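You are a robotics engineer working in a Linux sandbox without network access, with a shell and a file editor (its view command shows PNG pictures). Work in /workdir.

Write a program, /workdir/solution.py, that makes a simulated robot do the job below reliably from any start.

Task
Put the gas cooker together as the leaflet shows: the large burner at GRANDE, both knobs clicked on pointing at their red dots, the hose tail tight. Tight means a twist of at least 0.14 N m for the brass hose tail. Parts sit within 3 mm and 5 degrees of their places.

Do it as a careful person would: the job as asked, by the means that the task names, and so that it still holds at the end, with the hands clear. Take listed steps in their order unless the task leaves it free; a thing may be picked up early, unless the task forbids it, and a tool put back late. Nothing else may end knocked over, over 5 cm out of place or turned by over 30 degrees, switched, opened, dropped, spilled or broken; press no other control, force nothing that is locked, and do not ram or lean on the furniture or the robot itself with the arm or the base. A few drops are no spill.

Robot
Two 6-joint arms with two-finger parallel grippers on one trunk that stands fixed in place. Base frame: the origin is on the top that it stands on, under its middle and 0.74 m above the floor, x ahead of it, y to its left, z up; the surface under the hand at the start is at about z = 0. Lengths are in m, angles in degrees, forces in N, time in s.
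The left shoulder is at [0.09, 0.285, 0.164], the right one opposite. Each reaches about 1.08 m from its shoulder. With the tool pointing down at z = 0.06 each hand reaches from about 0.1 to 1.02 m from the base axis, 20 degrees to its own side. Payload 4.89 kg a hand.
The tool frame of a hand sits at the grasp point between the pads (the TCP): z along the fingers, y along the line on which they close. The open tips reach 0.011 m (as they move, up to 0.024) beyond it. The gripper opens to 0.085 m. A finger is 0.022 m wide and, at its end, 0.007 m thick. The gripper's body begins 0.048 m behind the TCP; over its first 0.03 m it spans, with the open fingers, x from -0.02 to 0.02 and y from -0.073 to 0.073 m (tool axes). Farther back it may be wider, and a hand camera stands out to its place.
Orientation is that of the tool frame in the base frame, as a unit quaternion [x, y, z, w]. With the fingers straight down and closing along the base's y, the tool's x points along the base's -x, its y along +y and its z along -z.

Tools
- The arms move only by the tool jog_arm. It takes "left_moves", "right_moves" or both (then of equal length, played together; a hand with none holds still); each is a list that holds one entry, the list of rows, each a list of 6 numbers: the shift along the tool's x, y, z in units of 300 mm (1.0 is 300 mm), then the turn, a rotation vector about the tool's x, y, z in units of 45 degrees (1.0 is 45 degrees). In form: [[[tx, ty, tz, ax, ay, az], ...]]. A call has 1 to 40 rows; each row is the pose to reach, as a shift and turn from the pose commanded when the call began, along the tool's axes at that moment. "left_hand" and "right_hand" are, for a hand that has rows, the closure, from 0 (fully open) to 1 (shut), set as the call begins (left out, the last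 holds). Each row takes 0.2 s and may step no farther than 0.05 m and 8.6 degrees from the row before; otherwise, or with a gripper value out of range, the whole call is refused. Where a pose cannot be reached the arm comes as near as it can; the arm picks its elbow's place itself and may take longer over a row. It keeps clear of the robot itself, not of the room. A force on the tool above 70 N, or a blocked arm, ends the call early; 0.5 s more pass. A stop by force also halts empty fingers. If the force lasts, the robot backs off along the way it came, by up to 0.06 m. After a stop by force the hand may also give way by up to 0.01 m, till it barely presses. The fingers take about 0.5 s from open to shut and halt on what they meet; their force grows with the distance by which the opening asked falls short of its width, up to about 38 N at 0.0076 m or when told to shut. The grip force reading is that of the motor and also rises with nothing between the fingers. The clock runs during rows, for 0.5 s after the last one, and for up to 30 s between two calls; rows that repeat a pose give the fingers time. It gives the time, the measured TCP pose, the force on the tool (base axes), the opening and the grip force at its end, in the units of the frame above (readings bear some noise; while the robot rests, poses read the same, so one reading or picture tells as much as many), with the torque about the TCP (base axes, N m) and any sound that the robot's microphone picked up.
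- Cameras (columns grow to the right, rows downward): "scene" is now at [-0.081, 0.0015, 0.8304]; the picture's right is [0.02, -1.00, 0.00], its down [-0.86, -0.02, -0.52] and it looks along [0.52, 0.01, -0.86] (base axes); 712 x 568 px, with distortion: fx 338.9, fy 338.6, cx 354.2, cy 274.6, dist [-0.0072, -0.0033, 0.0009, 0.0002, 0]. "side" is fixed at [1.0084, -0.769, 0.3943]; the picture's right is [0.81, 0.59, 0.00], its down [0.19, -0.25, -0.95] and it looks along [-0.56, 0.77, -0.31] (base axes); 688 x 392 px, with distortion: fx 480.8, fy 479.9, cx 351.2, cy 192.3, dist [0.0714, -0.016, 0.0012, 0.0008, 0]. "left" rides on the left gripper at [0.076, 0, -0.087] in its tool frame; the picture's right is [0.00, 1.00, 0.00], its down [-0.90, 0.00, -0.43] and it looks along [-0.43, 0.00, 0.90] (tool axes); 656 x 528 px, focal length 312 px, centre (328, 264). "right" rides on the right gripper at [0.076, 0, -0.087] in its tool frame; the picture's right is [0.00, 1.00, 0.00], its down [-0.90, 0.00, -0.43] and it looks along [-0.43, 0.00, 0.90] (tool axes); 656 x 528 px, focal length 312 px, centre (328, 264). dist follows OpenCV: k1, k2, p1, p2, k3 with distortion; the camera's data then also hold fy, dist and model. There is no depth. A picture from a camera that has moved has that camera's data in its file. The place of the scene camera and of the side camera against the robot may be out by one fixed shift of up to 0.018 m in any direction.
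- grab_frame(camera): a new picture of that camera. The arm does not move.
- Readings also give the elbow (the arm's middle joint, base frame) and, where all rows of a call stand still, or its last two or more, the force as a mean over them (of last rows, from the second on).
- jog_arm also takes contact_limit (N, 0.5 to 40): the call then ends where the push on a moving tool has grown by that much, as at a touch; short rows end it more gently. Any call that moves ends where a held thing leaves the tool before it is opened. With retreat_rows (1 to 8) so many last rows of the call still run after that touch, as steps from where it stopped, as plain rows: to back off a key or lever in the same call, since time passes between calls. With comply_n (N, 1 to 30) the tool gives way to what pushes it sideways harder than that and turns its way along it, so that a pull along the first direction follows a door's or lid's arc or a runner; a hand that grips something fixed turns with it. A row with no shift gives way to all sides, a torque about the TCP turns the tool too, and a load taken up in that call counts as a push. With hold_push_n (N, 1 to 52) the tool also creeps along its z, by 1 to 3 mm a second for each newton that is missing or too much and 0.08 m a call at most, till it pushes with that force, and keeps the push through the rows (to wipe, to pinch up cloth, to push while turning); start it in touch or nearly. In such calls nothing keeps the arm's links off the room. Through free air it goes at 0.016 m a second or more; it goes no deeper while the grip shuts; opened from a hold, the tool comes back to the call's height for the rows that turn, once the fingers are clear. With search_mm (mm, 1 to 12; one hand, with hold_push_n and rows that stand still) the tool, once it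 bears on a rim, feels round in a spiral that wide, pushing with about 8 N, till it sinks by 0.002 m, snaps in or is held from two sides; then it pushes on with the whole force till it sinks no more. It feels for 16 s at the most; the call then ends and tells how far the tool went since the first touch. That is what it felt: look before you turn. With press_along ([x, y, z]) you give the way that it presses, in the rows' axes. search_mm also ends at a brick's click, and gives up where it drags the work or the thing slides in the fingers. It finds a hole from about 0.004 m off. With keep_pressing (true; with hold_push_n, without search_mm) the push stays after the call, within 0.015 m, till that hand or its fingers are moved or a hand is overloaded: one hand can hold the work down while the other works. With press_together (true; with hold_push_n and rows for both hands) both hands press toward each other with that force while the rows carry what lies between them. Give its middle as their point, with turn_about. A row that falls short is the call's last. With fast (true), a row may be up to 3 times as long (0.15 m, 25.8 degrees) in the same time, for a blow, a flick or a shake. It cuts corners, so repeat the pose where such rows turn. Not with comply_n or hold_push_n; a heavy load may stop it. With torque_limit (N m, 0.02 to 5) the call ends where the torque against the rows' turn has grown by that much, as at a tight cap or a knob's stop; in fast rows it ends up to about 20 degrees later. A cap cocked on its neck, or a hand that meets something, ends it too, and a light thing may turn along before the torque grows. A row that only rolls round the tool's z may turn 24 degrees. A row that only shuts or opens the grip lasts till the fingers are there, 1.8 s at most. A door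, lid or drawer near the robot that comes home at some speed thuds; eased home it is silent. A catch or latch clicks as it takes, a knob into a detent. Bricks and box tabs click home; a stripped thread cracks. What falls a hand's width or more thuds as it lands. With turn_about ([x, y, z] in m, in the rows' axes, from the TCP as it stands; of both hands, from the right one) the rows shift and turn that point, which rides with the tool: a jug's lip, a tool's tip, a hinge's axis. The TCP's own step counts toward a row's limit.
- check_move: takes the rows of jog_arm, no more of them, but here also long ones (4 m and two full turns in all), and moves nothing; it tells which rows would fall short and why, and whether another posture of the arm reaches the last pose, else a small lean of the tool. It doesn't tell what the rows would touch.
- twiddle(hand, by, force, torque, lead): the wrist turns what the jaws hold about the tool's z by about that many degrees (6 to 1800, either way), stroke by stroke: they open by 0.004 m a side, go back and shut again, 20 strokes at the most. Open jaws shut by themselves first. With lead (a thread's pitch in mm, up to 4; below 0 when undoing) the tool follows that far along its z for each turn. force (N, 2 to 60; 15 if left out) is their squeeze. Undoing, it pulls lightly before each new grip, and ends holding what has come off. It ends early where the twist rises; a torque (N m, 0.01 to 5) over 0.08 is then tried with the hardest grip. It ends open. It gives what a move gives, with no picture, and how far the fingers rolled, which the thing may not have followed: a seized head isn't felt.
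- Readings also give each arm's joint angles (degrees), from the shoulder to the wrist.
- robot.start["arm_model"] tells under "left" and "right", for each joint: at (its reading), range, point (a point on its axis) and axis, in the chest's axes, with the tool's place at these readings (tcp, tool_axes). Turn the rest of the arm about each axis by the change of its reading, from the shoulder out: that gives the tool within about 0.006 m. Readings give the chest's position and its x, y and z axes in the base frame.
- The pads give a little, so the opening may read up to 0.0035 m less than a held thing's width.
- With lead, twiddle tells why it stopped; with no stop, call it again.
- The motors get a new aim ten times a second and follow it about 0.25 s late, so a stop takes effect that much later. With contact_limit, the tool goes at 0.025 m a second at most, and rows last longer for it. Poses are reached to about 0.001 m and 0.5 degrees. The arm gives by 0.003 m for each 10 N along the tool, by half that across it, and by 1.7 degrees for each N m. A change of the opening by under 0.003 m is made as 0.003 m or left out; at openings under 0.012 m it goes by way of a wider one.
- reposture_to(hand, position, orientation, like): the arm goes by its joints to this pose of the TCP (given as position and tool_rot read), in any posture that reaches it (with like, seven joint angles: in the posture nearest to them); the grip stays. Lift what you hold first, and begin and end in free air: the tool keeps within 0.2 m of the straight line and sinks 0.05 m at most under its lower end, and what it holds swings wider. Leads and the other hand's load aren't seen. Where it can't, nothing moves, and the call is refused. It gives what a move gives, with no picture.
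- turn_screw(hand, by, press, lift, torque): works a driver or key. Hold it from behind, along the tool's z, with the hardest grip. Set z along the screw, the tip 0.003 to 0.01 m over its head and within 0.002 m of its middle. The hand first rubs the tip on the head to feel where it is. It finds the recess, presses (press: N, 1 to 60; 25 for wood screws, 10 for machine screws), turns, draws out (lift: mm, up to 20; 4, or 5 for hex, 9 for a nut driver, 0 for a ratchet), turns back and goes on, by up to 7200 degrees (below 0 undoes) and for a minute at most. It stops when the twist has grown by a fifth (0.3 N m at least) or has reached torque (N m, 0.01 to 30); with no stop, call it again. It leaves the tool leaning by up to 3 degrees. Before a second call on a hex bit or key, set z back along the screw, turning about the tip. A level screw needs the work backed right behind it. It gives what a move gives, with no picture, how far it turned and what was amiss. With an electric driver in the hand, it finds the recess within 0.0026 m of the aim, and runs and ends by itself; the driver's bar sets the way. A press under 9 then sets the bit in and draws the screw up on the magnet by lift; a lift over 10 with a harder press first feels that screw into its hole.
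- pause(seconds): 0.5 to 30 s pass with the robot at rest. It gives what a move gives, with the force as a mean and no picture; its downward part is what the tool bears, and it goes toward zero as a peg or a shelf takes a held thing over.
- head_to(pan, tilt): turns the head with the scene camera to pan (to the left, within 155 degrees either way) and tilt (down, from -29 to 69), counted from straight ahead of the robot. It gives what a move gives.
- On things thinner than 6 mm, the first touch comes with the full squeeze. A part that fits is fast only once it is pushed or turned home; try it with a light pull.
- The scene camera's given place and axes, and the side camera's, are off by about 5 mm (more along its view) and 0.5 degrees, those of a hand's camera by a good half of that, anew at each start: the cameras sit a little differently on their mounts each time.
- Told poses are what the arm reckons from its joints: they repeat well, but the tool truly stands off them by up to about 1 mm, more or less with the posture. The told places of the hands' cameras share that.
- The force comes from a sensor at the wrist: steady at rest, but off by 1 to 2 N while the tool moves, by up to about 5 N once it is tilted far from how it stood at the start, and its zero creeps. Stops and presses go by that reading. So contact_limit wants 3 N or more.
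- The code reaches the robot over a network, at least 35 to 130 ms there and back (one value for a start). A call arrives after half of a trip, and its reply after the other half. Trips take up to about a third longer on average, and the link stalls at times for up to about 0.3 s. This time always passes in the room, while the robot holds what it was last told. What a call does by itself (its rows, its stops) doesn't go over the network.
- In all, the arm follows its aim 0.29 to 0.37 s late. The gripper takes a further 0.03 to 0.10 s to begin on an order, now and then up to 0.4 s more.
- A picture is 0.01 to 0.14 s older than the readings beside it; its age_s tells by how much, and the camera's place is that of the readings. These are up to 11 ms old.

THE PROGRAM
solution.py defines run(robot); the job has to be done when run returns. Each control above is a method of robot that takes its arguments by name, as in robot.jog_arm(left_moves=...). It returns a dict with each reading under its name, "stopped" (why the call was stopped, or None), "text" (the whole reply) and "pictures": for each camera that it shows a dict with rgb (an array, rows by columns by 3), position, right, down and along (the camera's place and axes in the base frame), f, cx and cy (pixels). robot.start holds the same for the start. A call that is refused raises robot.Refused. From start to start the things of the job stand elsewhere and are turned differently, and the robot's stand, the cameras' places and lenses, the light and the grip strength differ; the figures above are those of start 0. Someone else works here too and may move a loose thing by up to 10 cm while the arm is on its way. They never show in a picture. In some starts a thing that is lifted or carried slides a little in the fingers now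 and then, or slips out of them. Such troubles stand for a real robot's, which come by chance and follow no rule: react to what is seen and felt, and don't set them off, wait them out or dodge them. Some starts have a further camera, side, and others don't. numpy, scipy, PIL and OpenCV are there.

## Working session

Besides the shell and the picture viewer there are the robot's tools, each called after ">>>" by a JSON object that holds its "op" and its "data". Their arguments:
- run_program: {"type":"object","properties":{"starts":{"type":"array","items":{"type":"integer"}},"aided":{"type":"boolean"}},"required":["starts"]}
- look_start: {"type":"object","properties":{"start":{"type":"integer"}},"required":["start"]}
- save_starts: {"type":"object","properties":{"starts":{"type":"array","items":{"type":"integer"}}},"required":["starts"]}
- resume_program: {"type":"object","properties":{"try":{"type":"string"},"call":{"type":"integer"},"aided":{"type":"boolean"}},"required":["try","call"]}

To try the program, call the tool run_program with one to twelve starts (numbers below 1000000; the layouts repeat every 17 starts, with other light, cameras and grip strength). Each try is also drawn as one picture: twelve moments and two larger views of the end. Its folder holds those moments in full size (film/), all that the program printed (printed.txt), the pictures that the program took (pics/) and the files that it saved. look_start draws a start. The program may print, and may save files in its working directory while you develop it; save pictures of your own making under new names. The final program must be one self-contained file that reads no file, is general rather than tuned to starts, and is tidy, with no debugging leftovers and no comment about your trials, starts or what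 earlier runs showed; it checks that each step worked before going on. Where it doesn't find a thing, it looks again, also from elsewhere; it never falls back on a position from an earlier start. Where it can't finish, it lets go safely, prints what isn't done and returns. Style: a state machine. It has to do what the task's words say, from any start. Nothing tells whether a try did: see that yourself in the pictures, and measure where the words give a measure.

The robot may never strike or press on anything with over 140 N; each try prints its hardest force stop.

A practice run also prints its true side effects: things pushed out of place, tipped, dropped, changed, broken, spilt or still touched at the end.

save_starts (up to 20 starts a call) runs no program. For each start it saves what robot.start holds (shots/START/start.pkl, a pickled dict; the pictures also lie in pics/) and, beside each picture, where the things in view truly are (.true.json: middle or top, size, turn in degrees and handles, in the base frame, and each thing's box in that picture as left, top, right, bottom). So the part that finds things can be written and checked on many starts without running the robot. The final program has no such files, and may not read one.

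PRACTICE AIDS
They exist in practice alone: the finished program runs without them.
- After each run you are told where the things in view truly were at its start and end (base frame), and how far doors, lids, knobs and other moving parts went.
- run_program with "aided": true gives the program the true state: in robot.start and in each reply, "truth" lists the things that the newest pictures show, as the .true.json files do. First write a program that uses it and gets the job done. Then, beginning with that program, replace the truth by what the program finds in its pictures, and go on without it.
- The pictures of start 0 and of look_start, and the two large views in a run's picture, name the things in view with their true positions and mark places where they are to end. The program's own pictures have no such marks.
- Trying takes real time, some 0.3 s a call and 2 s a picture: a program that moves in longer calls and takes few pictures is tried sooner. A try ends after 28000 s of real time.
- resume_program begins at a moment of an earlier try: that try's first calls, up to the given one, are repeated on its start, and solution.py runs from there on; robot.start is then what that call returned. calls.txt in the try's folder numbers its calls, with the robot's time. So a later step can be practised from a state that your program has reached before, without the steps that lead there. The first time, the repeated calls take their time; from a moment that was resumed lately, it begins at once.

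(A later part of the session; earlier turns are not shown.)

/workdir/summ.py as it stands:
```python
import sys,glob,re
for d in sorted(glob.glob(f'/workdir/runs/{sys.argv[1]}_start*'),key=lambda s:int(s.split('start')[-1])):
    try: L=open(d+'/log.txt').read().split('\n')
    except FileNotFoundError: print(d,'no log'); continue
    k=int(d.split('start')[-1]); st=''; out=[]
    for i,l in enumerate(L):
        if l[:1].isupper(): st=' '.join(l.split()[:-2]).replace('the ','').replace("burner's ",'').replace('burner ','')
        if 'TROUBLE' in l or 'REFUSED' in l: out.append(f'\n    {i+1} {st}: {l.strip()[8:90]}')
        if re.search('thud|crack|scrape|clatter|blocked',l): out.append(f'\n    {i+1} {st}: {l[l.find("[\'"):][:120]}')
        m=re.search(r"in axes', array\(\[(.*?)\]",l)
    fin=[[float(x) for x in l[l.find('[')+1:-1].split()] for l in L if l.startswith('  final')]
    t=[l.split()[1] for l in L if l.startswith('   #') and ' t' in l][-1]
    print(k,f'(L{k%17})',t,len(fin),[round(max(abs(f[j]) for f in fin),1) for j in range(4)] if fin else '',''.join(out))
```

>>> {"op": "run_program", "data": {"starts": [112,120,121,122,123,124,125,126,127,128,129,130]}}

```text
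start 112: the program ran to its end; ended at 721 s after 332 calls; force stops 0; side effects: none; picture: runs/028_start112/film.png
truly, at the start (base frame, m): gas cooker body middle [0.498, -0.078, 0.04], turned 94.0 degrees; steel drip dish middle [0.557, -0.45, 0.01], turned 90.0 degrees; large burner head middle [0.525, -0.335, 0.017], turned 90.0 degrees; large brass flame ring middle [0.443, -0.335, 0.012], turned 90.0 degrees; large black burner cap middle [0.363, -0.335, 0.012], turned 90.0 degrees; black pan support middle [0.405, -0.454, 0.031], turned 90.0 degrees; steel drip dish middle [0.557, 0.29, 0.01], turned 90.0 degrees; small burner head middle [0.525, 0.175, 0.017], turned 90.0 degrees; small brass flame ring middle [0.471, 0.156, 0.013], turned 180.0 degrees; small black burner cap middle [0.306, 0.169, 0.009], turned 12.0 degrees; black pan support middle [0.405, 0.294, 0.031], turned 90.0 degrees; black cooker knob middle [0.605, -0.33, 0.015], turned 70.0 degrees; black cooker knob middle [0.605, 0.17, 0.015], turned 110.0 degrees; brass hose tail middle [0.627, 0.228, 0.023], turned 90.0 degrees; small burner tray middle [0.485, 0.25, 0.007], turned 90.0 degrees; large burner tray middle [0.485, -0.41, 0.007], turned 90.0 degrees
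truly, at the end (base frame, m): gas cooker body middle [0.498, -0.078, 0.04], turned 94.0 degrees; steel drip dish middle [0.495, -0.166, 0.072], turned 124.0 degrees; large burner head middle [0.495, -0.166, 0.079], turned 125.0 degrees; large brass flame ring middle [0.496, -0.166, 0.092], turned 123.0 degrees; large black burner cap middle [0.495, -0.166, 0.1], turned 124.0 degrees; black pan support middle [0.495, -0.167, 0.093], turned 94.0 degrees; steel drip dish middle [0.482, 0.009, 0.072], turned 64.0 degrees; small burner head middle [0.483, 0.01, 0.079], turned 64.0 degrees; small brass flame ring middle [0.483, 0.01, 0.092], turned 154.0 degrees; small black burner cap middle [0.484, 0.01, 0.1], turned -15.0 degrees; black pan support middle [0.483, 0.01, 0.093], turned 94.0 degrees; black cooker knob middle [0.6, -0.116, 0.079], turned 94.0 degrees; black cooker knob middle [0.594, -0.026, 0.079], turned 94.0 degrees; brass hose tail middle [0.372, 0.044, 0.087], turned 74.0 degrees
The cooker is put together.

start 120: the program ran to its end; ended at 622 s after 302 calls; force stops 0; side effects: none; picture: runs/028_start120/film.png
truly, at the start (base frame, m): gas cooker body middle [0.5, -0.044, 0.04], turned 89.0 degrees; steel drip dish middle [0.541, -0.385, 0.01], turned 81.0 degrees; large burner head middle [0.525, -0.285, 0.017], turned 90.0 degrees; large brass flame ring middle [0.443, -0.285, 0.012], turned 90.0 degrees; large black burner cap middle [0.251, -0.292, 0.007], turned 142.0 degrees; black pan support middle [0.405, -0.404, 0.031], turned 90.0 degrees; steel drip dish middle [0.564, 0.326, 0.01], turned 91.0 degrees; small burner head middle [0.51, 0.182, 0.016], turned -101.0 degrees; small brass flame ring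 middle [0.452, 0.208, 0.012], turned 91.0 degrees; small black burner cap middle [0.35, 0.209, 0.013], turned 75.0 degrees; black pan support middle [0.411, 0.326, 0.031], turned 91.0 degrees; black cooker knob middle [0.605, -0.28, 0.015], turned 70.0 degrees; black cooker knob middle [0.614, 0.207, 0.015], turned 111.0 degrees; brass hose tail middle [0.635, 0.266, 0.023], turned 91.0 degrees; small burner tray middle [0.493, 0.284, 0.007], turned 91.0 degrees; large burner tray middle [0.485, -0.36, 0.007], turned 90.0 degrees
truly, at the end (base frame, m): gas cooker body middle [0.5, -0.044, 0.04], turned 89.0 degrees; steel drip dish middle [0.489, -0.132, 0.072], turned 111.0 degrees; large burner head middle [0.489, -0.132, 0.079], turned 119.0 degrees; large black burner cap middle [0.489, -0.132, 0.1], turned 142.0 degrees; black pan support middle [0.49, -0.132, 0.093], turned 90.0 degrees; steel drip dish middle [0.491, 0.044, 0.072], turned 61.0 degrees; small burner head middle [0.492, 0.044, 0.079], turned -132.0 degrees; small brass flame ring middle [0.492, 0.044, 0.092], turned 60.0 degrees; small black burner cap middle [0.492, 0.044, 0.1], turned 74.0 degrees; black pan support middle [0.492, 0.044, 0.093], turned 90.0 degrees; black cooker knob middle [0.598, -0.09, 0.079], turned 90.0 degrees; black cooker knob middle [0.599, 0.0, 0.079], turned 90.0 degrees; brass hose tail middle [0.384, 0.087, 0.087], turned 75.0 degrees
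survey: the pictures of the cooker don't agree
The cooker is put together.

start 121: the program ran to its end; ended at 690 s after 310 calls; force stops 0; side effects: none; picture: runs/028_start121/film.png
truly, at the start (base frame, m): gas cooker body middle [0.468, -0.04, 0.04], turned 92.0 degrees; steel drip dish middle [0.569, -0.417, 0.01], turned 58.0 degrees; large burner head middle [0.525, -0.285, 0.017], turned 90.0 degrees; large brass flame ring middle [0.443, -0.285, 0.012], turned 90.0 degrees; large black burner cap middle [0.363, -0.285, 0.012], turned 90.0 degrees; black pan support middle [0.405, -0.404, 0.031], turned 90.0 degrees; steel drip dish middle [0.557, 0.34, 0.01], turned 90.0 degrees; small burner head middle [0.545, 0.234, 0.016], turned -155.0 degrees; small brass flame ring middle [0.42, 0.246, 0.012], turned -171.0 degrees; small black burner cap middle [0.334, 0.225, 0.013], turned -10.0 degrees; black pan support middle [0.405, 0.344, 0.031], turned 90.0 degrees; black cooker knob middle [0.605, -0.28, 0.015], turned 70.0 degrees; black cooker knob middle [0.605, 0.22, 0.015], turned 110.0 degrees; brass hose tail middle [0.627, 0.278, 0.023], turned 90.0 degrees; large burner tray middle [0.485, -0.36, 0.007], turned 90.0 degrees; gas cooker leaflet middle [0.175, 0.073, 0.133], turned 95.0 degrees
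truly, at the end (base frame, m): gas cooker body middle [0.468, -0.04, 0.04], turned 92.0 degrees; steel drip dish middle [0.462, -0.128, 0.072], turned 91.0 degrees; large burner head middle [0.462, -0.129, 0.079], turned 122.0 degrees; large brass flame ring middle [0.462, -0.129, 0.092], turned 122.0 degrees; large black burner cap middle [0.462, -0.129, 0.1], turned 92.0 degrees; black pan support middle [0.462, -0.129, 0.093], turned 92.0 degrees; steel drip dish middle [0.454, 0.047, 0.072], turned 62.0 degrees; small burner head middle [0.455, 0.047, 0.079], turned 177.0 degrees; small brass flame ring middle [0.456, 0.047, 0.092], turned 160.0 degrees; small black burner cap middle [0.456, 0.047, 0.1], turned -38.0 degrees; black pan support middle [0.456, 0.048, 0.093], turned 92.0 degrees; black cooker knob middle [0.568, -0.081, 0.079], turned 92.0 degrees; black cooker knob middle [0.565, 0.009, 0.079], turned 92.0 degrees; brass hose tail middle [0.346, 0.085, 0.087], turned 1.0 degrees
truly, parts that move: brown mailer left inner wall turns from 90 (shut) to 0 (open) degrees: 0 at the start, 0 to 0 on the way, 0 at the end
The cooker is put together.

start 122: the program ran to its end; ended at 732 s after 320 calls; force stops 0; side effects: none; picture: runs/028_start122/film.png
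truly, at the start (base frame, m): gas cooker body middle [0.457, -0.033, 0.04], turned -85.0 degrees; steel drip dish middle [0.557, -0.4, 0.01], turned 90.0 degrees; large burner head middle [0.525, -0.285, 0.017], turned 90.0 degrees; large brass flame ring middle [0.443, -0.285, 0.012], turned 90.0 degrees; large black burner cap middle [0.363, -0.285, 0.012], turned 90.0 degrees; black pan support middle [0.405, -0.404, 0.031], turned 90.0 degrees; steel drip dish middle [0.557, 0.34, 0.01], turned 90.0 degrees; small burner head middle [0.501, 0.199, 0.016], turned -8.0 degrees; small brass flame ring middle [0.443, 0.225, 0.012], turned 90.0 degrees; small black burner cap middle [0.306, 0.255, 0.009], turned -87.0 degrees; black pan support middle [0.405, 0.344, 0.031], turned 90.0 degrees; black cooker knob middle [0.605, -0.28, 0.015], turned 70.0 degrees; black cooker knob middle [0.605, 0.22, 0.015], turned 110.0 degrees; brass hose tail middle [0.627, 0.278, 0.023], turned 90.0 degrees; small burner tray middle [0.485, 0.3, 0.007], turned 90.0 degrees; large burner tray middle [0.485, -0.36, 0.007], turned 90.0 degrees
truly, at the end (base frame, m): gas cooker body middle [0.457, -0.033, 0.04], turned -85.0 degrees; steel drip dish middle [0.459, 0.056, 0.072], turned 124.0 degrees; large burner head middle [0.459, 0.056, 0.079], turned 125.0 degrees; large brass flame ring middle [0.459, 0.056, 0.092], turned 124.0 degrees; large black burner cap middle [0.459, 0.055, 0.1], turned 125.0 degrees; black pan support middle [0.459, 0.056, 0.093], turned -175.0 degrees; steel drip dish middle [0.473, -0.12, 0.072], turned 35.0 degrees; small burner head middle [0.473, -0.12, 0.079], turned -34.0 degrees; small brass flame ring middle [0.474, -0.12, 0.092],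 turned 65.0 degrees; small black burner cap middle [0.474, -0.12, 0.1], turned -113.0 degrees; black pan support middle [0.474, -0.12, 0.093], turned 5.0 degrees; black cooker knob middle [0.355, 0.004, 0.079], turned -85.0 degrees; black cooker knob middle [0.362, -0.085, 0.079], turned -86.0 degrees; brass hose tail middle [0.584, -0.153, 0.087], turned 74.0 degrees
The cooker is put together.

start 123: the program ran to its end; ended at 797 s after 350 calls; force stops 0; side effects: none; picture: runs/028_start123/film.png
truly, at the start (base frame, m): gas cooker body middle [0.508, -0.081, 0.04], turned 3.0 degrees; steel drip dish middle [0.562, -0.497, 0.01], turned 91.0 degrees; large burner head middle [0.527, -0.383, 0.017], turned 91.0 degrees; large brass flame ring middle [0.446, -0.385, 0.012], turned 91.0 degrees; large black burner cap middle [0.247, -0.429, 0.007], turned 43.0 degrees; black pan support middle [0.41, -0.505, 0.031], turned 91.0 degrees; steel drip dish middle [0.568, 0.233, 0.01], turned 91.0 degrees; small burner head middle [0.538, 0.118, 0.017], turned 91.0 degrees; small brass flame ring middle [0.456, 0.116, 0.012], turned 91.0 degrees; small black burner cap middle [0.279, 0.139, 0.007], turned 23.0 degrees; black pan support middle [0.416, 0.235, 0.031], turned 91.0 degrees; black cooker knob middle [0.607, -0.376, 0.015], turned 71.0 degrees; black cooker knob middle [0.618, 0.114, 0.015], turned 111.0 degrees; brass hose tail middle [0.639, 0.172, 0.023], turned 91.0 degrees; small burner tray middle [0.496, 0.192, 0.007], turned 91.0 degrees; large burner tray middle [0.489, -0.459, 0.007], turned 91.0 degrees
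truly, at the end (base frame, m): gas cooker body middle [0.508, -0.081, 0.04], turned 3.0 degrees; steel drip dish middle [0.419, -0.077, 0.072], turned 155.0 degrees; large burner head middle [0.419, -0.077, 0.079], turned 125.0 degrees; large brass flame ring middle [0.419, -0.077, 0.092], turned 124.0 degrees; large black burner cap middle [0.419, -0.077, 0.1], turned 106.0 degrees; black pan support middle [0.419, -0.078, 0.093], turned -177.0 degrees; steel drip dish middle [0.595, -0.068, 0.072], turned 65.0 degrees; small burner head middle [0.595, -0.067, 0.079], turned 64.0 degrees; small brass flame ring middle [0.594, -0.067, 0.092], turned 20.0 degrees; small black burner cap middle [0.595, -0.067, 0.1], turned -4.0 degrees; black pan support middle [0.595, -0.067, 0.093], turned 94.0 degrees; black cooker knob middle [0.469, -0.182, 0.079], turned 4.0 degrees; black cooker knob middle [0.559, -0.177, 0.079], turned 4.0 degrees; brass hose tail middle [0.63, 0.044, 0.087], turned 98.0 degrees
carry, the small flame ring: stopped in row 7 (left hand): the held thing left the tool; the commanded pose is now the measured one
The cooker is put together.

start 124: the program ran to its end; ended at 651 s after 293 calls; force stops 0; side effects: none; picture: runs/028_start124/film.png
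truly, at the start (base frame, m): gas cooker body middle [0.466, -0.024, 0.04], turned 87.0 degrees; steel drip dish middle [0.557, -0.4, 0.01], turned 90.0 degrees; large burner head middle [0.525, -0.285, 0.017], turned 90.0 degrees; large brass flame ring middle [0.423, -0.288, 0.012], turned -99.0 degrees; large black burner cap middle [0.303, -0.296, 0.01], turned 108.0 degrees; black pan support middle [0.405, -0.404, 0.031], turned 90.0 degrees; steel drip dish middle [0.557, 0.34, 0.01], turned 90.0 degrees; small burner head middle [0.525, 0.225, 0.017], turned 90.0 degrees; small brass flame ring middle [0.443, 0.225, 0.012], turned 90.0 degrees; small black burner cap middle [0.363, 0.225, 0.012], turned 90.0 degrees; black pan support middle [0.405, 0.344, 0.031], turned 90.0 degrees; black cooker knob middle [0.605, -0.28, 0.015], turned 70.0 degrees; black cooker knob middle [0.605, 0.22, 0.015], turned 110.0 degrees; brass hose tail middle [0.627, 0.278, 0.023], turned 90.0 degrees; small burner tray middle [0.485, 0.3, 0.007], turned 90.0 degrees; large burner tray middle [0.485, -0.36, 0.007], turned 90.0 degrees
truly, at the end (base frame, m): gas cooker body middle [0.466, -0.024, 0.04], turned 87.0 degrees; steel drip dish middle [0.451, -0.111, 0.072], turned 116.0 degrees; large burner head middle [0.452, -0.112, 0.079], turned 117.0 degrees; large brass flame ring middle [0.451, -0.112, 0.092], turned -73.0 degrees; large black burner cap middle [0.452, -0.112, 0.1], turned 134.0 degrees; black pan support middle [0.451, -0.112, 0.093], turned 87.0 degrees; steel drip dish middle [0.462, 0.064, 0.072], turned 56.0 degrees; small burner head middle [0.462, 0.065, 0.079], turned 57.0 degrees; small brass flame ring middle [0.462, 0.065, 0.092],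 turned 87.0 degrees; small black burner cap middle [0.461, 0.065, 0.1], turned 56.0 degrees; black pan support middle [0.462, 0.065, 0.093], turned 87.0 degrees; black cooker knob middle [0.562, -0.074, 0.079], turned 88.0 degrees; black cooker knob middle [0.567, 0.016, 0.079], turned 87.0 degrees; brass hose tail middle [0.356, 0.112, 0.087], turned 58.0 degrees
The cooker is put together.

start 125: the program ran to its end; ended at 666 s after 309 calls; force stops 0; side effects: none; picture: runs/028_start125/film.png
truly, at the start (base frame, m): gas cooker body middle [0.506, -0.077, 0.04], turned 177.0 degrees; steel drip dish middle [0.557, -0.4, 0.01], turned 90.0 degrees; large burner head middle [0.525, -0.285, 0.017], turned 90.0 degrees; large brass flame ring middle [0.443, -0.285, 0.012], turned 90.0 degrees; large black burner cap middle [0.363, -0.285, 0.012], turned 90.0 degrees; black pan support middle [0.405, -0.404, 0.031], turned 90.0 degrees; steel drip dish middle [0.557, 0.34, 0.01], turned 90.0 degrees; small burner head middle [0.488, 0.228, 0.016], turned -31.0 degrees; small brass flame ring middle [0.504, 0.162, 0.008], turned -176.0 degrees; small black burner cap middle [0.344, 0.205, 0.013], turned 85.0 degrees; black pan support middle [0.405, 0.344, 0.031], turned 90.0 degrees; black cooker knob middle [0.605, -0.28, 0.015], turned 70.0 degrees; black cooker knob middle [0.605, 0.22, 0.015], turned 110.0 degrees; brass hose tail middle [0.627, 0.278, 0.023], turned 90.0 degrees; small burner tray middle [0.485, 0.3, 0.007], turned 90.0 degrees; large burner tray middle [0.485, -0.36, 0.007], turned 90.0 degrees
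truly, at the end (base frame, m): gas cooker body middle [0.506, -0.077, 0.04], turned 177.0 degrees; steel drip dish middle [0.593, -0.091, 0.072], turned 116.0 degrees; large burner head middle [0.593, -0.09, 0.079], turned 117.0 degrees; large brass flame ring middle [0.593, -0.09, 0.092], turned 118.0 degrees; large black burner cap middle [0.593, -0.091, 0.1], turned 87.0 degrees; black pan support middle [0.593, -0.09, 0.093], turned 87.0 degrees; steel drip dish middle [0.417, -0.081, 0.072], turned 27.0 degrees; small burner head middle [0.418, -0.082, 0.079], turned -64.0 degrees; small brass flame ring middle [0.418, -0.081, 0.092], turned 151.0 degrees; small black burner cap middle [0.419, -0.081, 0.1], turned 83.0 degrees; black pan support middle [0.417, -0.082, 0.093], turned 87.0 degrees; black cooker knob middle [0.556, 0.02, 0.079], turned 177.0 degrees; black cooker knob middle [0.466, 0.024, 0.079], turned 177.0 degrees; brass hose tail middle [0.37, -0.187, 0.087], turned 27.0 degrees
approach, the small burner's pan support: it has been moved
The cooker is put together.

start 126: the program ran to its end; ended at 747 s after 322 calls; force stops 0; side effects: none; picture: runs/028_start126/film.png
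truly, at the start (base frame, m): gas cooker body middle [0.461, -0.044, 0.04], turned 88.0 degrees; steel drip dish middle [0.557, -0.4, 0.01], turned 90.0 degrees; large burner head middle [0.525, -0.285, 0.017], turned 90.0 degrees; large brass flame ring middle [0.443, -0.285, 0.012], turned 90.0 degrees; large black burner cap middle [0.301, -0.322, 0.01], turned -96.0 degrees; black pan support middle [0.405, -0.404, 0.031], turned 90.0 degrees; steel drip dish middle [0.563, 0.342, 0.01], turned 91.0 degrees; small burner head middle [0.531, 0.204, 0.017], turned 44.0 degrees; small brass flame ring middle [0.459, 0.233, 0.012], turned -75.0 degrees; small black burner cap middle [0.386, 0.24, 0.011], turned -63.0 degrees; black pan support middle [0.411, 0.342, 0.031], turned 91.0 degrees; black cooker knob middle [0.605, -0.28, 0.015], turned 70.0 degrees; black cooker knob middle [0.614, 0.223, 0.015], turned 111.0 degrees; brass hose tail middle [0.635, 0.281, 0.023], turned 91.0 degrees; small burner tray middle [0.492, 0.3, 0.007], turned 91.0 degrees; large burner tray middle [0.485, -0.36, 0.007], turned 90.0 degrees
truly, at the end (base frame, m): gas cooker body middle [0.461, -0.044, 0.04], turned 88.0 degrees; steel drip dish middle [0.449, -0.132, 0.072], turned 118.0 degrees; large burner head middle [0.449, -0.131, 0.079], turned 118.0 degrees; large brass flame ring middle [0.449, -0.131, 0.092], turned 118.0 degrees; large black burner cap middle [0.449, -0.132, 0.1], turned -90.0 degrees; black pan support middle [0.449, -0.133, 0.093], turned 89.0 degrees; steel drip dish middle [0.455, 0.045, 0.072], turned 60.0 degrees; small burner head middle [0.454, 0.044, 0.079], turned 13.0 degrees; small brass flame ring middle [0.455, 0.044, 0.092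], turned -107.0 degrees; small black burner cap middle [0.455, 0.045, 0.1], turned -95.0 degrees; black pan support middle [0.454, 0.044, 0.093], turned 88.0 degrees; black cooker knob middle [0.558, -0.092, 0.079], turned 88.0 degrees; black cooker knob middle [0.561, -0.002, 0.079], turned 88.0 degrees; brass hose tail middle [0.348, 0.09, 0.087], turned 72.0 degrees
carry, the large burner cap: stopped in row 5 (right hand): the held thing left the tool; the commanded pose is now the measured one
The cooker is put together.

start 127: the program ran to its end; ended at 695 s after 311 calls; force stops 0; side effects: none; picture: runs/028_start127/film.png
truly, at the start (base frame, m): gas cooker body middle [0.509, -0.026, 0.04], turned 94.0 degrees; steel drip dish middle [0.557, -0.4, 0.01], turned 90.0 degrees; large burner head middle [0.525, -0.285, 0.017], turned 90.0 degrees; large brass flame ring middle [0.443, -0.285, 0.012], turned 90.0 degrees; large black burner cap middle [0.259, -0.308, 0.007], turned 70.0 degrees; black pan support middle [0.405, -0.404, 0.031], turned 90.0 degrees; steel drip dish middle [0.557, 0.34, 0.01], turned 90.0 degrees; small burner head middle [0.525, 0.225, 0.017], turned 90.0 degrees; small brass flame ring middle [0.423, 0.244, 0.012], turned 151.0 degrees; small black burner cap middle [0.344, 0.21, 0.011], turned -13.0 degrees; black pan support middle [0.405, 0.344, 0.031], turned 90.0 degrees; black cooker knob middle [0.605, -0.28, 0.015], turned 70.0 degrees; black cooker knob middle [0.605, 0.22, 0.015], turned 110.0 degrees; brass hose tail middle [0.627, 0.278, 0.023], turned 90.0 degrees; small burner tray middle [0.485, 0.3, 0.007], turned 90.0 degrees; large burner tray middle [0.485, -0.36, 0.007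], turned 90.0 degrees
truly, at the end (base frame, m): gas cooker body middle [0.509, -0.026, 0.04], turned 94.0 degrees; steel drip dish middle [0.506, -0.115, 0.072], turned 125.0 degrees; large burner head middle [0.507, -0.114, 0.079], turned 95.0 degrees; large brass flame ring middle [0.507, -0.114, 0.092], turned 125.0 degrees; large black burner cap middle [0.507, -0.115, 0.1], turned 104.0 degrees; black pan support middle [0.506, -0.115, 0.093], turned 95.0 degrees; steel drip dish middle [0.493, 0.06, 0.072], turned 65.0 degrees; small burner head middle [0.494, 0.061, 0.079], turned 65.0 degrees; small brass flame ring middle [0.494, 0.061, 0.092], turned 125.0 degrees; small black burner cap middle [0.494, 0.061, 0.1], turned -6.0 degrees; black pan support middle [0.493, 0.061, 0.093], turned 95.0 degrees; black cooker knob middle [0.611, -0.063, 0.079], turned 94.0 degrees; black cooker knob middle [0.604, 0.026, 0.079], turned 95.0 degrees; brass hose tail middle [0.382, 0.094, 0.087], turned 72.0 degrees
The cooker is put together.

start 128: the program ran to its end; ended at 640 s after 282 calls; force stops 0; side effects: none; picture: runs/028_start128/film.png
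truly, at the start (base frame, m): gas cooker body middle [0.471, -0.023, 0.04], turned 93.0 degrees; steel drip dish middle [0.554, -0.402, 0.01], turned 88.0 degrees; large burner head middle [0.526, -0.286, 0.017], turned 88.0 degrees; large brass flame ring middle [0.444, -0.284, 0.012], turned 88.0 degrees; large black burner cap middle [0.364, -0.281, 0.012], turned 88.0 degrees; black pan support middle [0.402, -0.402, 0.031], turned 88.0 degrees; steel drip dish middle [0.557, 0.34, 0.01], turned 90.0 degrees; small burner head middle [0.525, 0.225, 0.017], turned 90.0 degrees; small brass flame ring middle [0.443, 0.225, 0.012], turned 90.0 degrees; small black burner cap middle [0.274, 0.259, 0.007], turned 158.0 degrees; black pan support middle [0.405, 0.344, 0.031], turned 90.0 degrees; black cooker knob middle [0.606, -0.284, 0.015], turned 68.0 degrees; black cooker knob middle [0.605, 0.22, 0.015], turned 110.0 degrees; brass hose tail middle [0.627, 0.278, 0.023], turned 90.0 degrees; small burner tray middle [0.485, 0.3, 0.007], turned 90.0 degrees
truly, at the end (base frame, m): gas cooker body middle [0.471, -0.023, 0.04], turned 93.0 degrees; steel drip dish middle [0.467, -0.112, 0.072], turned 121.0 degrees; large burner head middle [0.466, -0.112, 0.079], turned 121.0 degrees; large brass flame ring middle [0.466, -0.112, 0.092], turned 121.0 degrees; large black burner cap middle [0.467, -0.112, 0.1], turned 91.0 degrees; black pan support middle [0.466, -0.111, 0.093], turned 93.0 degrees; steel drip dish middle [0.457, 0.065, 0.072], turned 63.0 degrees; small burner head middle [0.457, 0.064, 0.079], turned 63.0 degrees; small brass flame ring middle [0.458, 0.064, 0.092], turned 63.0 degrees; small black burner cap middle [0.458, 0.064,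 0.1], turned 162.0 degrees; black pan support middle [0.458, 0.064, 0.093], turned 93.0 degrees; black cooker knob middle [0.572, -0.063, 0.079], turned 93.0 degrees; black cooker knob middle [0.567, 0.027, 0.079], turned 93.0 degrees; brass hose tail middle [0.347, 0.101, 0.087], turned 71.0 degrees
The cooker is put together.

start 129: the program ran to its end; ended at 806 s after 354 calls; force stops 0; side effects: none; picture: runs/028_start129/film.png
truly, at the start (base frame, m): gas cooker body middle [0.498, -0.078, 0.04], turned 94.0 degrees; steel drip dish middle [0.557, -0.45, 0.01], turned 90.0 degrees; large burner head middle [0.525, -0.335, 0.017], turned 90.0 degrees; large brass flame ring middle [0.443, -0.335, 0.012], turned 90.0 degrees; large black burner cap middle [0.363, -0.335, 0.012], turned 90.0 degrees; black pan support middle [0.405, -0.454, 0.031], turned 90.0 degrees; steel drip dish middle [0.557, 0.29, 0.01], turned 90.0 degrees; small burner head middle [0.525, 0.175, 0.017], turned 90.0 degrees; small brass flame ring middle [0.471, 0.156, 0.013], turned 180.0 degrees; small black burner cap middle [0.306, 0.169, 0.009], turned 12.0 degrees; black pan support middle [0.405, 0.294, 0.031], turned 90.0 degrees; black cooker knob middle [0.605, -0.33, 0.015], turned 70.0 degrees; black cooker knob middle [0.605, 0.17, 0.015], turned 110.0 degrees; brass hose tail middle [0.627, 0.228, 0.023], turned 90.0 degrees; small burner tray middle [0.485, 0.25, 0.007], turned 90.0 degrees; large burner tray middle [0.485, -0.41, 0.007], turned 90.0 degrees
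truly, at the end (base frame, m): gas cooker body middle [0.498, -0.078, 0.04], turned 94.0 degrees; steel drip dish middle [0.495, -0.165, 0.072], turned 124.0 degrees; large burner head middle [0.495, -0.166, 0.079], turned 124.0 degrees; large brass flame ring middle [0.496, -0.166, 0.092], turned 124.0 degrees; large black burner cap middle [0.496, -0.166, 0.1], turned 88.0 degrees; black pan support middle [0.496, -0.166, 0.093], turned 94.0 degrees; steel drip dish middle [0.484, 0.01, 0.072], turned 64.0 degrees; small burner head middle [0.483, 0.009, 0.079], turned 71.0 degrees; small brass flame ring middle [0.483, 0.009, 0.092], turned 154.0 degrees; small black burner cap middle [0.483, 0.009, 0.1], turned -14.0 degrees; black pan support middle [0.483, 0.009, 0.093], turned 94.0 degrees; black cooker knob middle [0.6, -0.116, 0.079], turned 94.0 degrees; black cooker knob middle [0.594, -0.026, 0.079], turned 94.0 degrees; brass hose tail middle [0.372, 0.044, 0.087], turned 68.0 degrees
take, the small burner's drip dish: the fingers did not close on it
carry, the small burner head: stopped in row 6 (left hand): the held thing left the tool; the commanded pose is now the measured one
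The cooker is put together.

start 130: the program ran to its end; ended at 616 s after 282 calls; force stops 0; side effects: none; picture: runs/028_start130/film.png
truly, at the start (base frame, m): gas cooker body middle [0.461, -0.019, 0.04], turned 92.0 degrees; steel drip dish middle [0.557, -0.4, 0.01], turned 90.0 degrees; large burner head middle [0.525, -0.285, 0.017], turned 90.0 degrees; large brass flame ring middle [0.443, -0.285, 0.012], turned 90.0 degrees; large black burner cap middle [0.257, -0.303, 0.007], turned -81.0 degrees; black pan support middle [0.405, -0.404, 0.031], turned 90.0 degrees; steel drip dish middle [0.557, 0.34, 0.01], turned 90.0 degrees; small burner head middle [0.525, 0.225, 0.017], turned 90.0 degrees; small brass flame ring middle [0.452, 0.234, 0.012], turned -175.0 degrees; small black burner cap middle [0.363, 0.225, 0.012], turned 90.0 degrees; black pan support middle [0.405, 0.344, 0.031], turned 90.0 degrees; black cooker knob middle [0.605, -0.28, 0.015], turned 70.0 degrees; black cooker knob middle [0.605, 0.22, 0.015], turned 110.0 degrees; brass hose tail middle [0.627, 0.278, 0.023], turned 90.0 degrees; small burner tray middle [0.485, 0.3, 0.007], turned 90.0 degrees; large burner tray middle [0.485, -0.36, 0.007], turned 90.0 degrees
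truly, at the end (base frame, m): gas cooker body middle [0.461, -0.019, 0.04], turned 92.0 degrees; steel drip dish middle [0.454, -0.108, 0.072], turned 125.0 degrees; large burner head middle [0.455, -0.107, 0.079], turned 122.0 degrees; large brass flame ring middle [0.455, -0.107, 0.092], turned 122.0 degrees; large black burner cap middle [0.455, -0.107, 0.1], turned -50.0 degrees; black pan support middle [0.455, -0.108, 0.093], turned 92.0 degrees; steel drip dish middle [0.449, 0.069, 0.072], turned 62.0 degrees; small burner head middle [0.449, 0.068, 0.079], turned 62.0 degrees; small brass flame ring middle [0.449, 0.069, 0.092], turned 157.0 degrees; small black burner cap middle [0.448, 0.069, 0.1], turned 62.0 degrees; black pan support middle [0.448, 0.069, 0.093], turned 92.0 degrees; black cooker knob middle [0.561, -0.06, 0.079], turned 92.0 degrees; black cooker knob middle [0.558, 0.03, 0.079], turned 92.0 degrees; brass hose tail middle [0.339, 0.107, 0.087], turned 62.0 degrees
The cooker is put together.
```

```bash
cd /workdir; cp -r src bak/src_028; python3 summ.py 028; sed -n 1,48p runs/028_start120/log.txt | cut -c1-150; grep -n -B16 -A14 "did not close" runs/028_start129/log.txt | cut -c1-200
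```

```text
112 (L10) t721 13 [1.3, 0.4, 1.8, 0.2] 
120 (L1) t622 13 [1.1, 0.5, 1.6, 0.5] 
    19 SURVEY: the pictures of the cooker don't agree
121 (L2) t690 13 [1.1, 0.4, 1.5, 1.0] 
122 (L3) t732 13 [1.2, 2.3, 2.2, 0.6] 
123 (L4) t797 13 [1.4, 0.7, 0.7, 0.5] 
    354 CARRY small flame ring: stopped in row 7 (left hand): the held thing left the tool; the commanded pose is 
124 (L5) t651 13 [1.3, 0.7, 0.7, 0.6] 
125 (L6) t666 13 [1.4, 1.1, 1.4, 0.4] 
    447 APPROACH small pan support: it has been moved
126 (L7) t747 13 [1.2, 0.8, 1.0, 0.2] 
    383 CARRY large cap: stopped in row 5 (right hand): the held thing left the tool; the commanded pose is
127 (L8) t695 13 [1.1, 0.9, 1.6, 0.2] 
128 (L9) t640 13 [0.9, 1.0, 1.9, 0.4] 
129 (L10) t806 13 [1.2, 0.7, 0.7, 0.5] 
    187 TAKE small drip dish: the fingers did not close on it
    254 CARRY small head: stopped in row 6 (left hand): the held thing left the tool; the commanded pose is 
130 (L11) t616 13 [0.9, 0.6, 2.8, 0.8] 
SURVEY  cpu 0
   #1 t3 jog l n12 {'left_hand': 0.0} [329.5 250.5 599.8] F [0.7, 0.1, -0.4] Tz 0.0 w 85.2 pan 7.2 j7 7.1 
   #2 t5 jog r n6 {'right_hand': 0.0} [508.4 -29.6 415.9] F [0.5, 0.3, 1.0] Tz -0.01 w 85.2 pan 26.0 j7 25.7 
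   #3 look 0
     fit cooker 0.66 v1 (509.5,-45.0,0.0) y89.4 t0.0 moved [ 2.9  2.5  0.   0.   0.  -0.3]
   #4 t8 jog r n5 {'right_hand': 0.0} [431.9  -0.2 393.4] F [-0.3, -0.4, 0.5] Tz -0.09 w 85.2 pan 27.5 j7 22.4 
   #5 look 1
     fit  0.98 v1 (266.9,-18.1,4.4) y-2.6 t0.4 moved [-1.1 -8.1  4.4 -0.2  0.4 -2.6]
   #6 t11 jog r n12 {'right_hand': 0.0} [500.7 -82.8 176.2] F [0.2, 0.9, 0.0] Tz 0.01 w 85.2 pan 22.8 j7 -47.2 
   #7 look 2
   #8 t13 jog r n8 {'right_hand': 0.0} [580.6 -83.2 153.2] F [0.3, 0.9, -0.1] Tz 0.0 w 85.2 pan 20.4 j7 0.5 
   #9 look 3
   #10 t17 jog r n13 {'right_hand': 0.0} [ 552.4 -136.9  248.7] F [0.7, 2.4, -0.1] Tz 0.08 w 85.2 pan 6.3 j7 70.0 
   #11 look 4
   #12 t19 jog r n6 {'right_hand': 0.0} [ 486.1 -136.4  154. ] F [-0.1, -0.1, 0.2] Tz 0.01 w 85.2 pan 25.2 j7 95.0 
   #13 look 5
   #14 t22 jog r n11 {'right_hand': 0.0} [ 465.6 -122.2  175.9] F [0.2, 0.9, -0.1] Tz 0.01 w 85.2 pan 18.8 j7 159.2 
   #15 look 6
  TROUBLE the pictures of the cooker don't agree
RECOVER  cpu 3
SURVEY  cpu 3
   #16 t27 jog r n19 {'right_hand': 0.0} [506.3 -30.3 416.1] F [-0.1, -0.2, 0.1] Tz -0.02 w 85.2 pan 26.0 j7 25.7 
   #17 look 7
     fit cooker 0.66 v1 (509.7,-45.3,0.0) y89.4 t0.0 moved [ 2.7  2.3  0.   0.   0.  -0.3]
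   #18 t29 jog r n5 {'right_hand': 0.0} [433.    0.7 391.7] F [-0.2, 0.1, 0.6] Tz -0.04 w 85.2 pan 27.5 j7 22.7 
   #19 look 8
     fit  0.98 v1 (267.0,-18.2,4.2) y-2.6 t0.4 moved [-1.2  3.8  4.2 -0.2  0.4  0.4]
   #20 t33 jog r n12 {'right_hand': 0.0} [500.4 -83.  176.9] F [1.0, 1.1, 0.7] Tz 0.02 w 85.2 pan 22.7 j7 -47.0 
   #21 look 9
   #22 t35 jog r n8 {'right_hand': 0.0} [580.8 -83.2 154.1] F [0.3, 1.3, 0.0] Tz -0.01 w 85.2 pan 20.4 j7 0.5 
   #23 look 10
   #24 t38 jog r n13 {'right_hand': 0.0} [ 553.1 -136.9  248.1] F [0.9, 2.0, 0.6] Tz 0.08 w 85.2 pan 6.4 j7 69.5 
   #25 look 11
   #26 t40 jog r n6 {'right_hand': 0.0} [ 486.5 -136.5  154.4] F [0.5, -1.1, 0.0] Tz 0.01 w 85.2 pan 25.0 j7 95.4 
   #27 look 12
   #28 t44 jog r n11 {'right_hand': 0.0} [ 464.7 -122.5  175.2] F [0.9, 0.7, -0.1] Tz 0.02 w 85.2 pan 18.8 j7 158.9 
   #29 look 13
     fit  0.98 v1 (273.3,-16.9,-0.0) y-2.5 t0.0 moved [-0.7 -0.9 -0.  -0.   0.   0.5]
   #30 t49 jog r n19 {'right_hand': 0.0} [ 330.5 -248.9  600.8] F [0.8, 0.4, 0.5] Tz -0.01 w 85.2 pan 7.7 j7 7.7 
   #31 t52 jog l n10 {'left_hand': 0.0} [508.9  30.2 416.1] F [0.7, 0.3, 0.0] Tz 0.01 w 85.2 pan 26.0 j7 25.5 
   #32 look 14
     fit cooker 0.64 v1 (515.5,-41.8,0.0) y89.2 t0.0 moved [-1.8 -3.5  0.  -0.   0.  -0.4]
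   #33 t54 jog l n5 {'left_hand': 0.0} [431.8  -0.7 392.8] F [1.4, 0.5, -1.0] Tz 0.06 w 85.2 pan 27.5 j7 22.5 
   #34 look 15
     fit  0.98 v1 (273.4,-13.7,3.3) y-2.7 t0.0 moved [-0.7  2.3  3.3 -0.  -0.   0.3]
   #35 t58 jog l n12 {'left_hand': 0.0} [507.1  -2.7 176.7] F [0.2, 0.2, 0.0] Tz -0.01 w 85.2 pan 30.2 j7 -39.4 
   #36 look 16
   #37 t60 jog l n8 {'left_hand': 0.0} [588.2  -5.2 153.4] F [-0.7, -0.3, 0.6] Tz 0.0 w 85.2 pan 28.2 j7 7.7 
171-     fit  0.80 v1 (525.4,174.4,4.0) y-0.2 t0.7 moved [-0.2  0.4  1.2  0.9 -0.  -0.2]
172-     fit  0.69 v1 (470.7,154.1,3.0) y0.0 t5.7 moved [-0.6 -0.9  0.6 -3.  -0.2 -0. ]
173-     fit  0.80 v1 (605.6,169.6,3.1) y110.0 t0.4 moved [-0.2  0.   0.2 -0.4  0.3  1.5]
174-     fit  0.77 v1 (627.9,227.6,3.1) y-0.2 t0.1 moved [-0.2 -0.2  0.3  0.4  0.1 -0.2]
175-APPROACH the small burner's drip dish cpu 41
176-     grip  risk 0.1 slant 1 own 0.0 lean 0 yaw -0 open 20 cpu 0.2
177-   #89 t190 jog l n3 {'left_hand': 0.76} [557.  241.1  79.1] F [0.1, 0.5, 0.3] Tz 0.01 w 20.4 pan 4.7 j7 4.6 
178-   #90 look 28
179-      sight 1.0 (557.5,289.9,3.9) y-0.0 t0.1
180-      measure 1.0 (557.6,290.0,3.7) y-0.0 t0.2
181-     grip  risk 0.1 slant 0 own 0.0 lean 0 yaw -0 open 20 cpu 0.0
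182-TAKE the small burner's drip dish cpu 42
183-   #91 t193 jog l n2 {'left_hand': 0.76} [557.  240.6  72.8] F [-0.8, 0.0, 0.4] Tz 0.01 w 20.4 pan 4.9 j7 4.8 
184-   #92 t196 jog l n9 {'contact_limit': 5} [557.6 239.7  32.9] F [-0.1, 0.3, 0.8] Tz 0.0 w 20.4 pan 5.3 j7 5.7 
185-   #93 t197 jog l n3 {'left_hand': 1.0} [557.7 239.7  32.9] F [-0.2, 0.4, 0.4] Tz 0.0 w 0.0 pan 5.3 j7 5.7 
186-   #94 t199 jog l n3 {'left_hand': 0.76} [557.7 239.7  32.9] F [-0.1, 0.0, 0.7] Tz 0.0 w 20.1 pan 5.3 j7 5.7 
187:  TROUBLE the fingers did not close on it
188-RECOVER the small burner's drip dish cpu 42
189-   #95 t201 jog l n7  [557.5 239.9  77.9] F [0.0, 0.2, -0.5] Tz -0.01 w 20.1 pan 5.3 j7 5.7 
190-NEXT the small burner's drip dish cpu 42
191-FIND the small burner's drip dish cpu 43
192-   #96 t202 jog l n3 {'left_hand': 0.0} [615.1 290.  113.6] F [-0.4, 0.4, 0.4] Tz 0.0 w 85.2 pan -0.4 j7 -0.7 
193-   #97 look 29
194-      sight 1.0 (559.8,259.6,3.4) y-0.0 t1.0
195-     fit  0.78 v1 (525.3,174.4,4.0) y-0.5 t0.5 moved [-0.3  0.4  1.2  1.1 -0.  -0.5]
196-     fit  0.69 v1 (470.7,153.9,3.0) y0.0 t5.7 moved [-0.6 -1.1  0.5 -3.  -0.2 -0. ]
197-     fit  0.80 v1 (605.5,169.4,2.6) y110.3 t0.8 moved [-0.3  0.2 -0.2 -0.5 -0.1  1.7]
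198-     fit  0.84 v1 (627.7,227.5,3.1) y-0.1 t0.1 moved [-0.3 -0.2  0.3  0.5  0.1 -0.1]
199-APPROACH the small burner's drip dish cpu 44
200-     grip  risk 0.1 slant 1 own 0.0 lean 0 yaw -0 open 20 cpu 0.2
201-   #98 t206 jog l n3 {'left_hand': 0.76} [559.1 309.4  77.5] F [0.2, 0.1, 0.2] Tz 0.0 w 20.1 pan -2.9 j7 -2.7 
```

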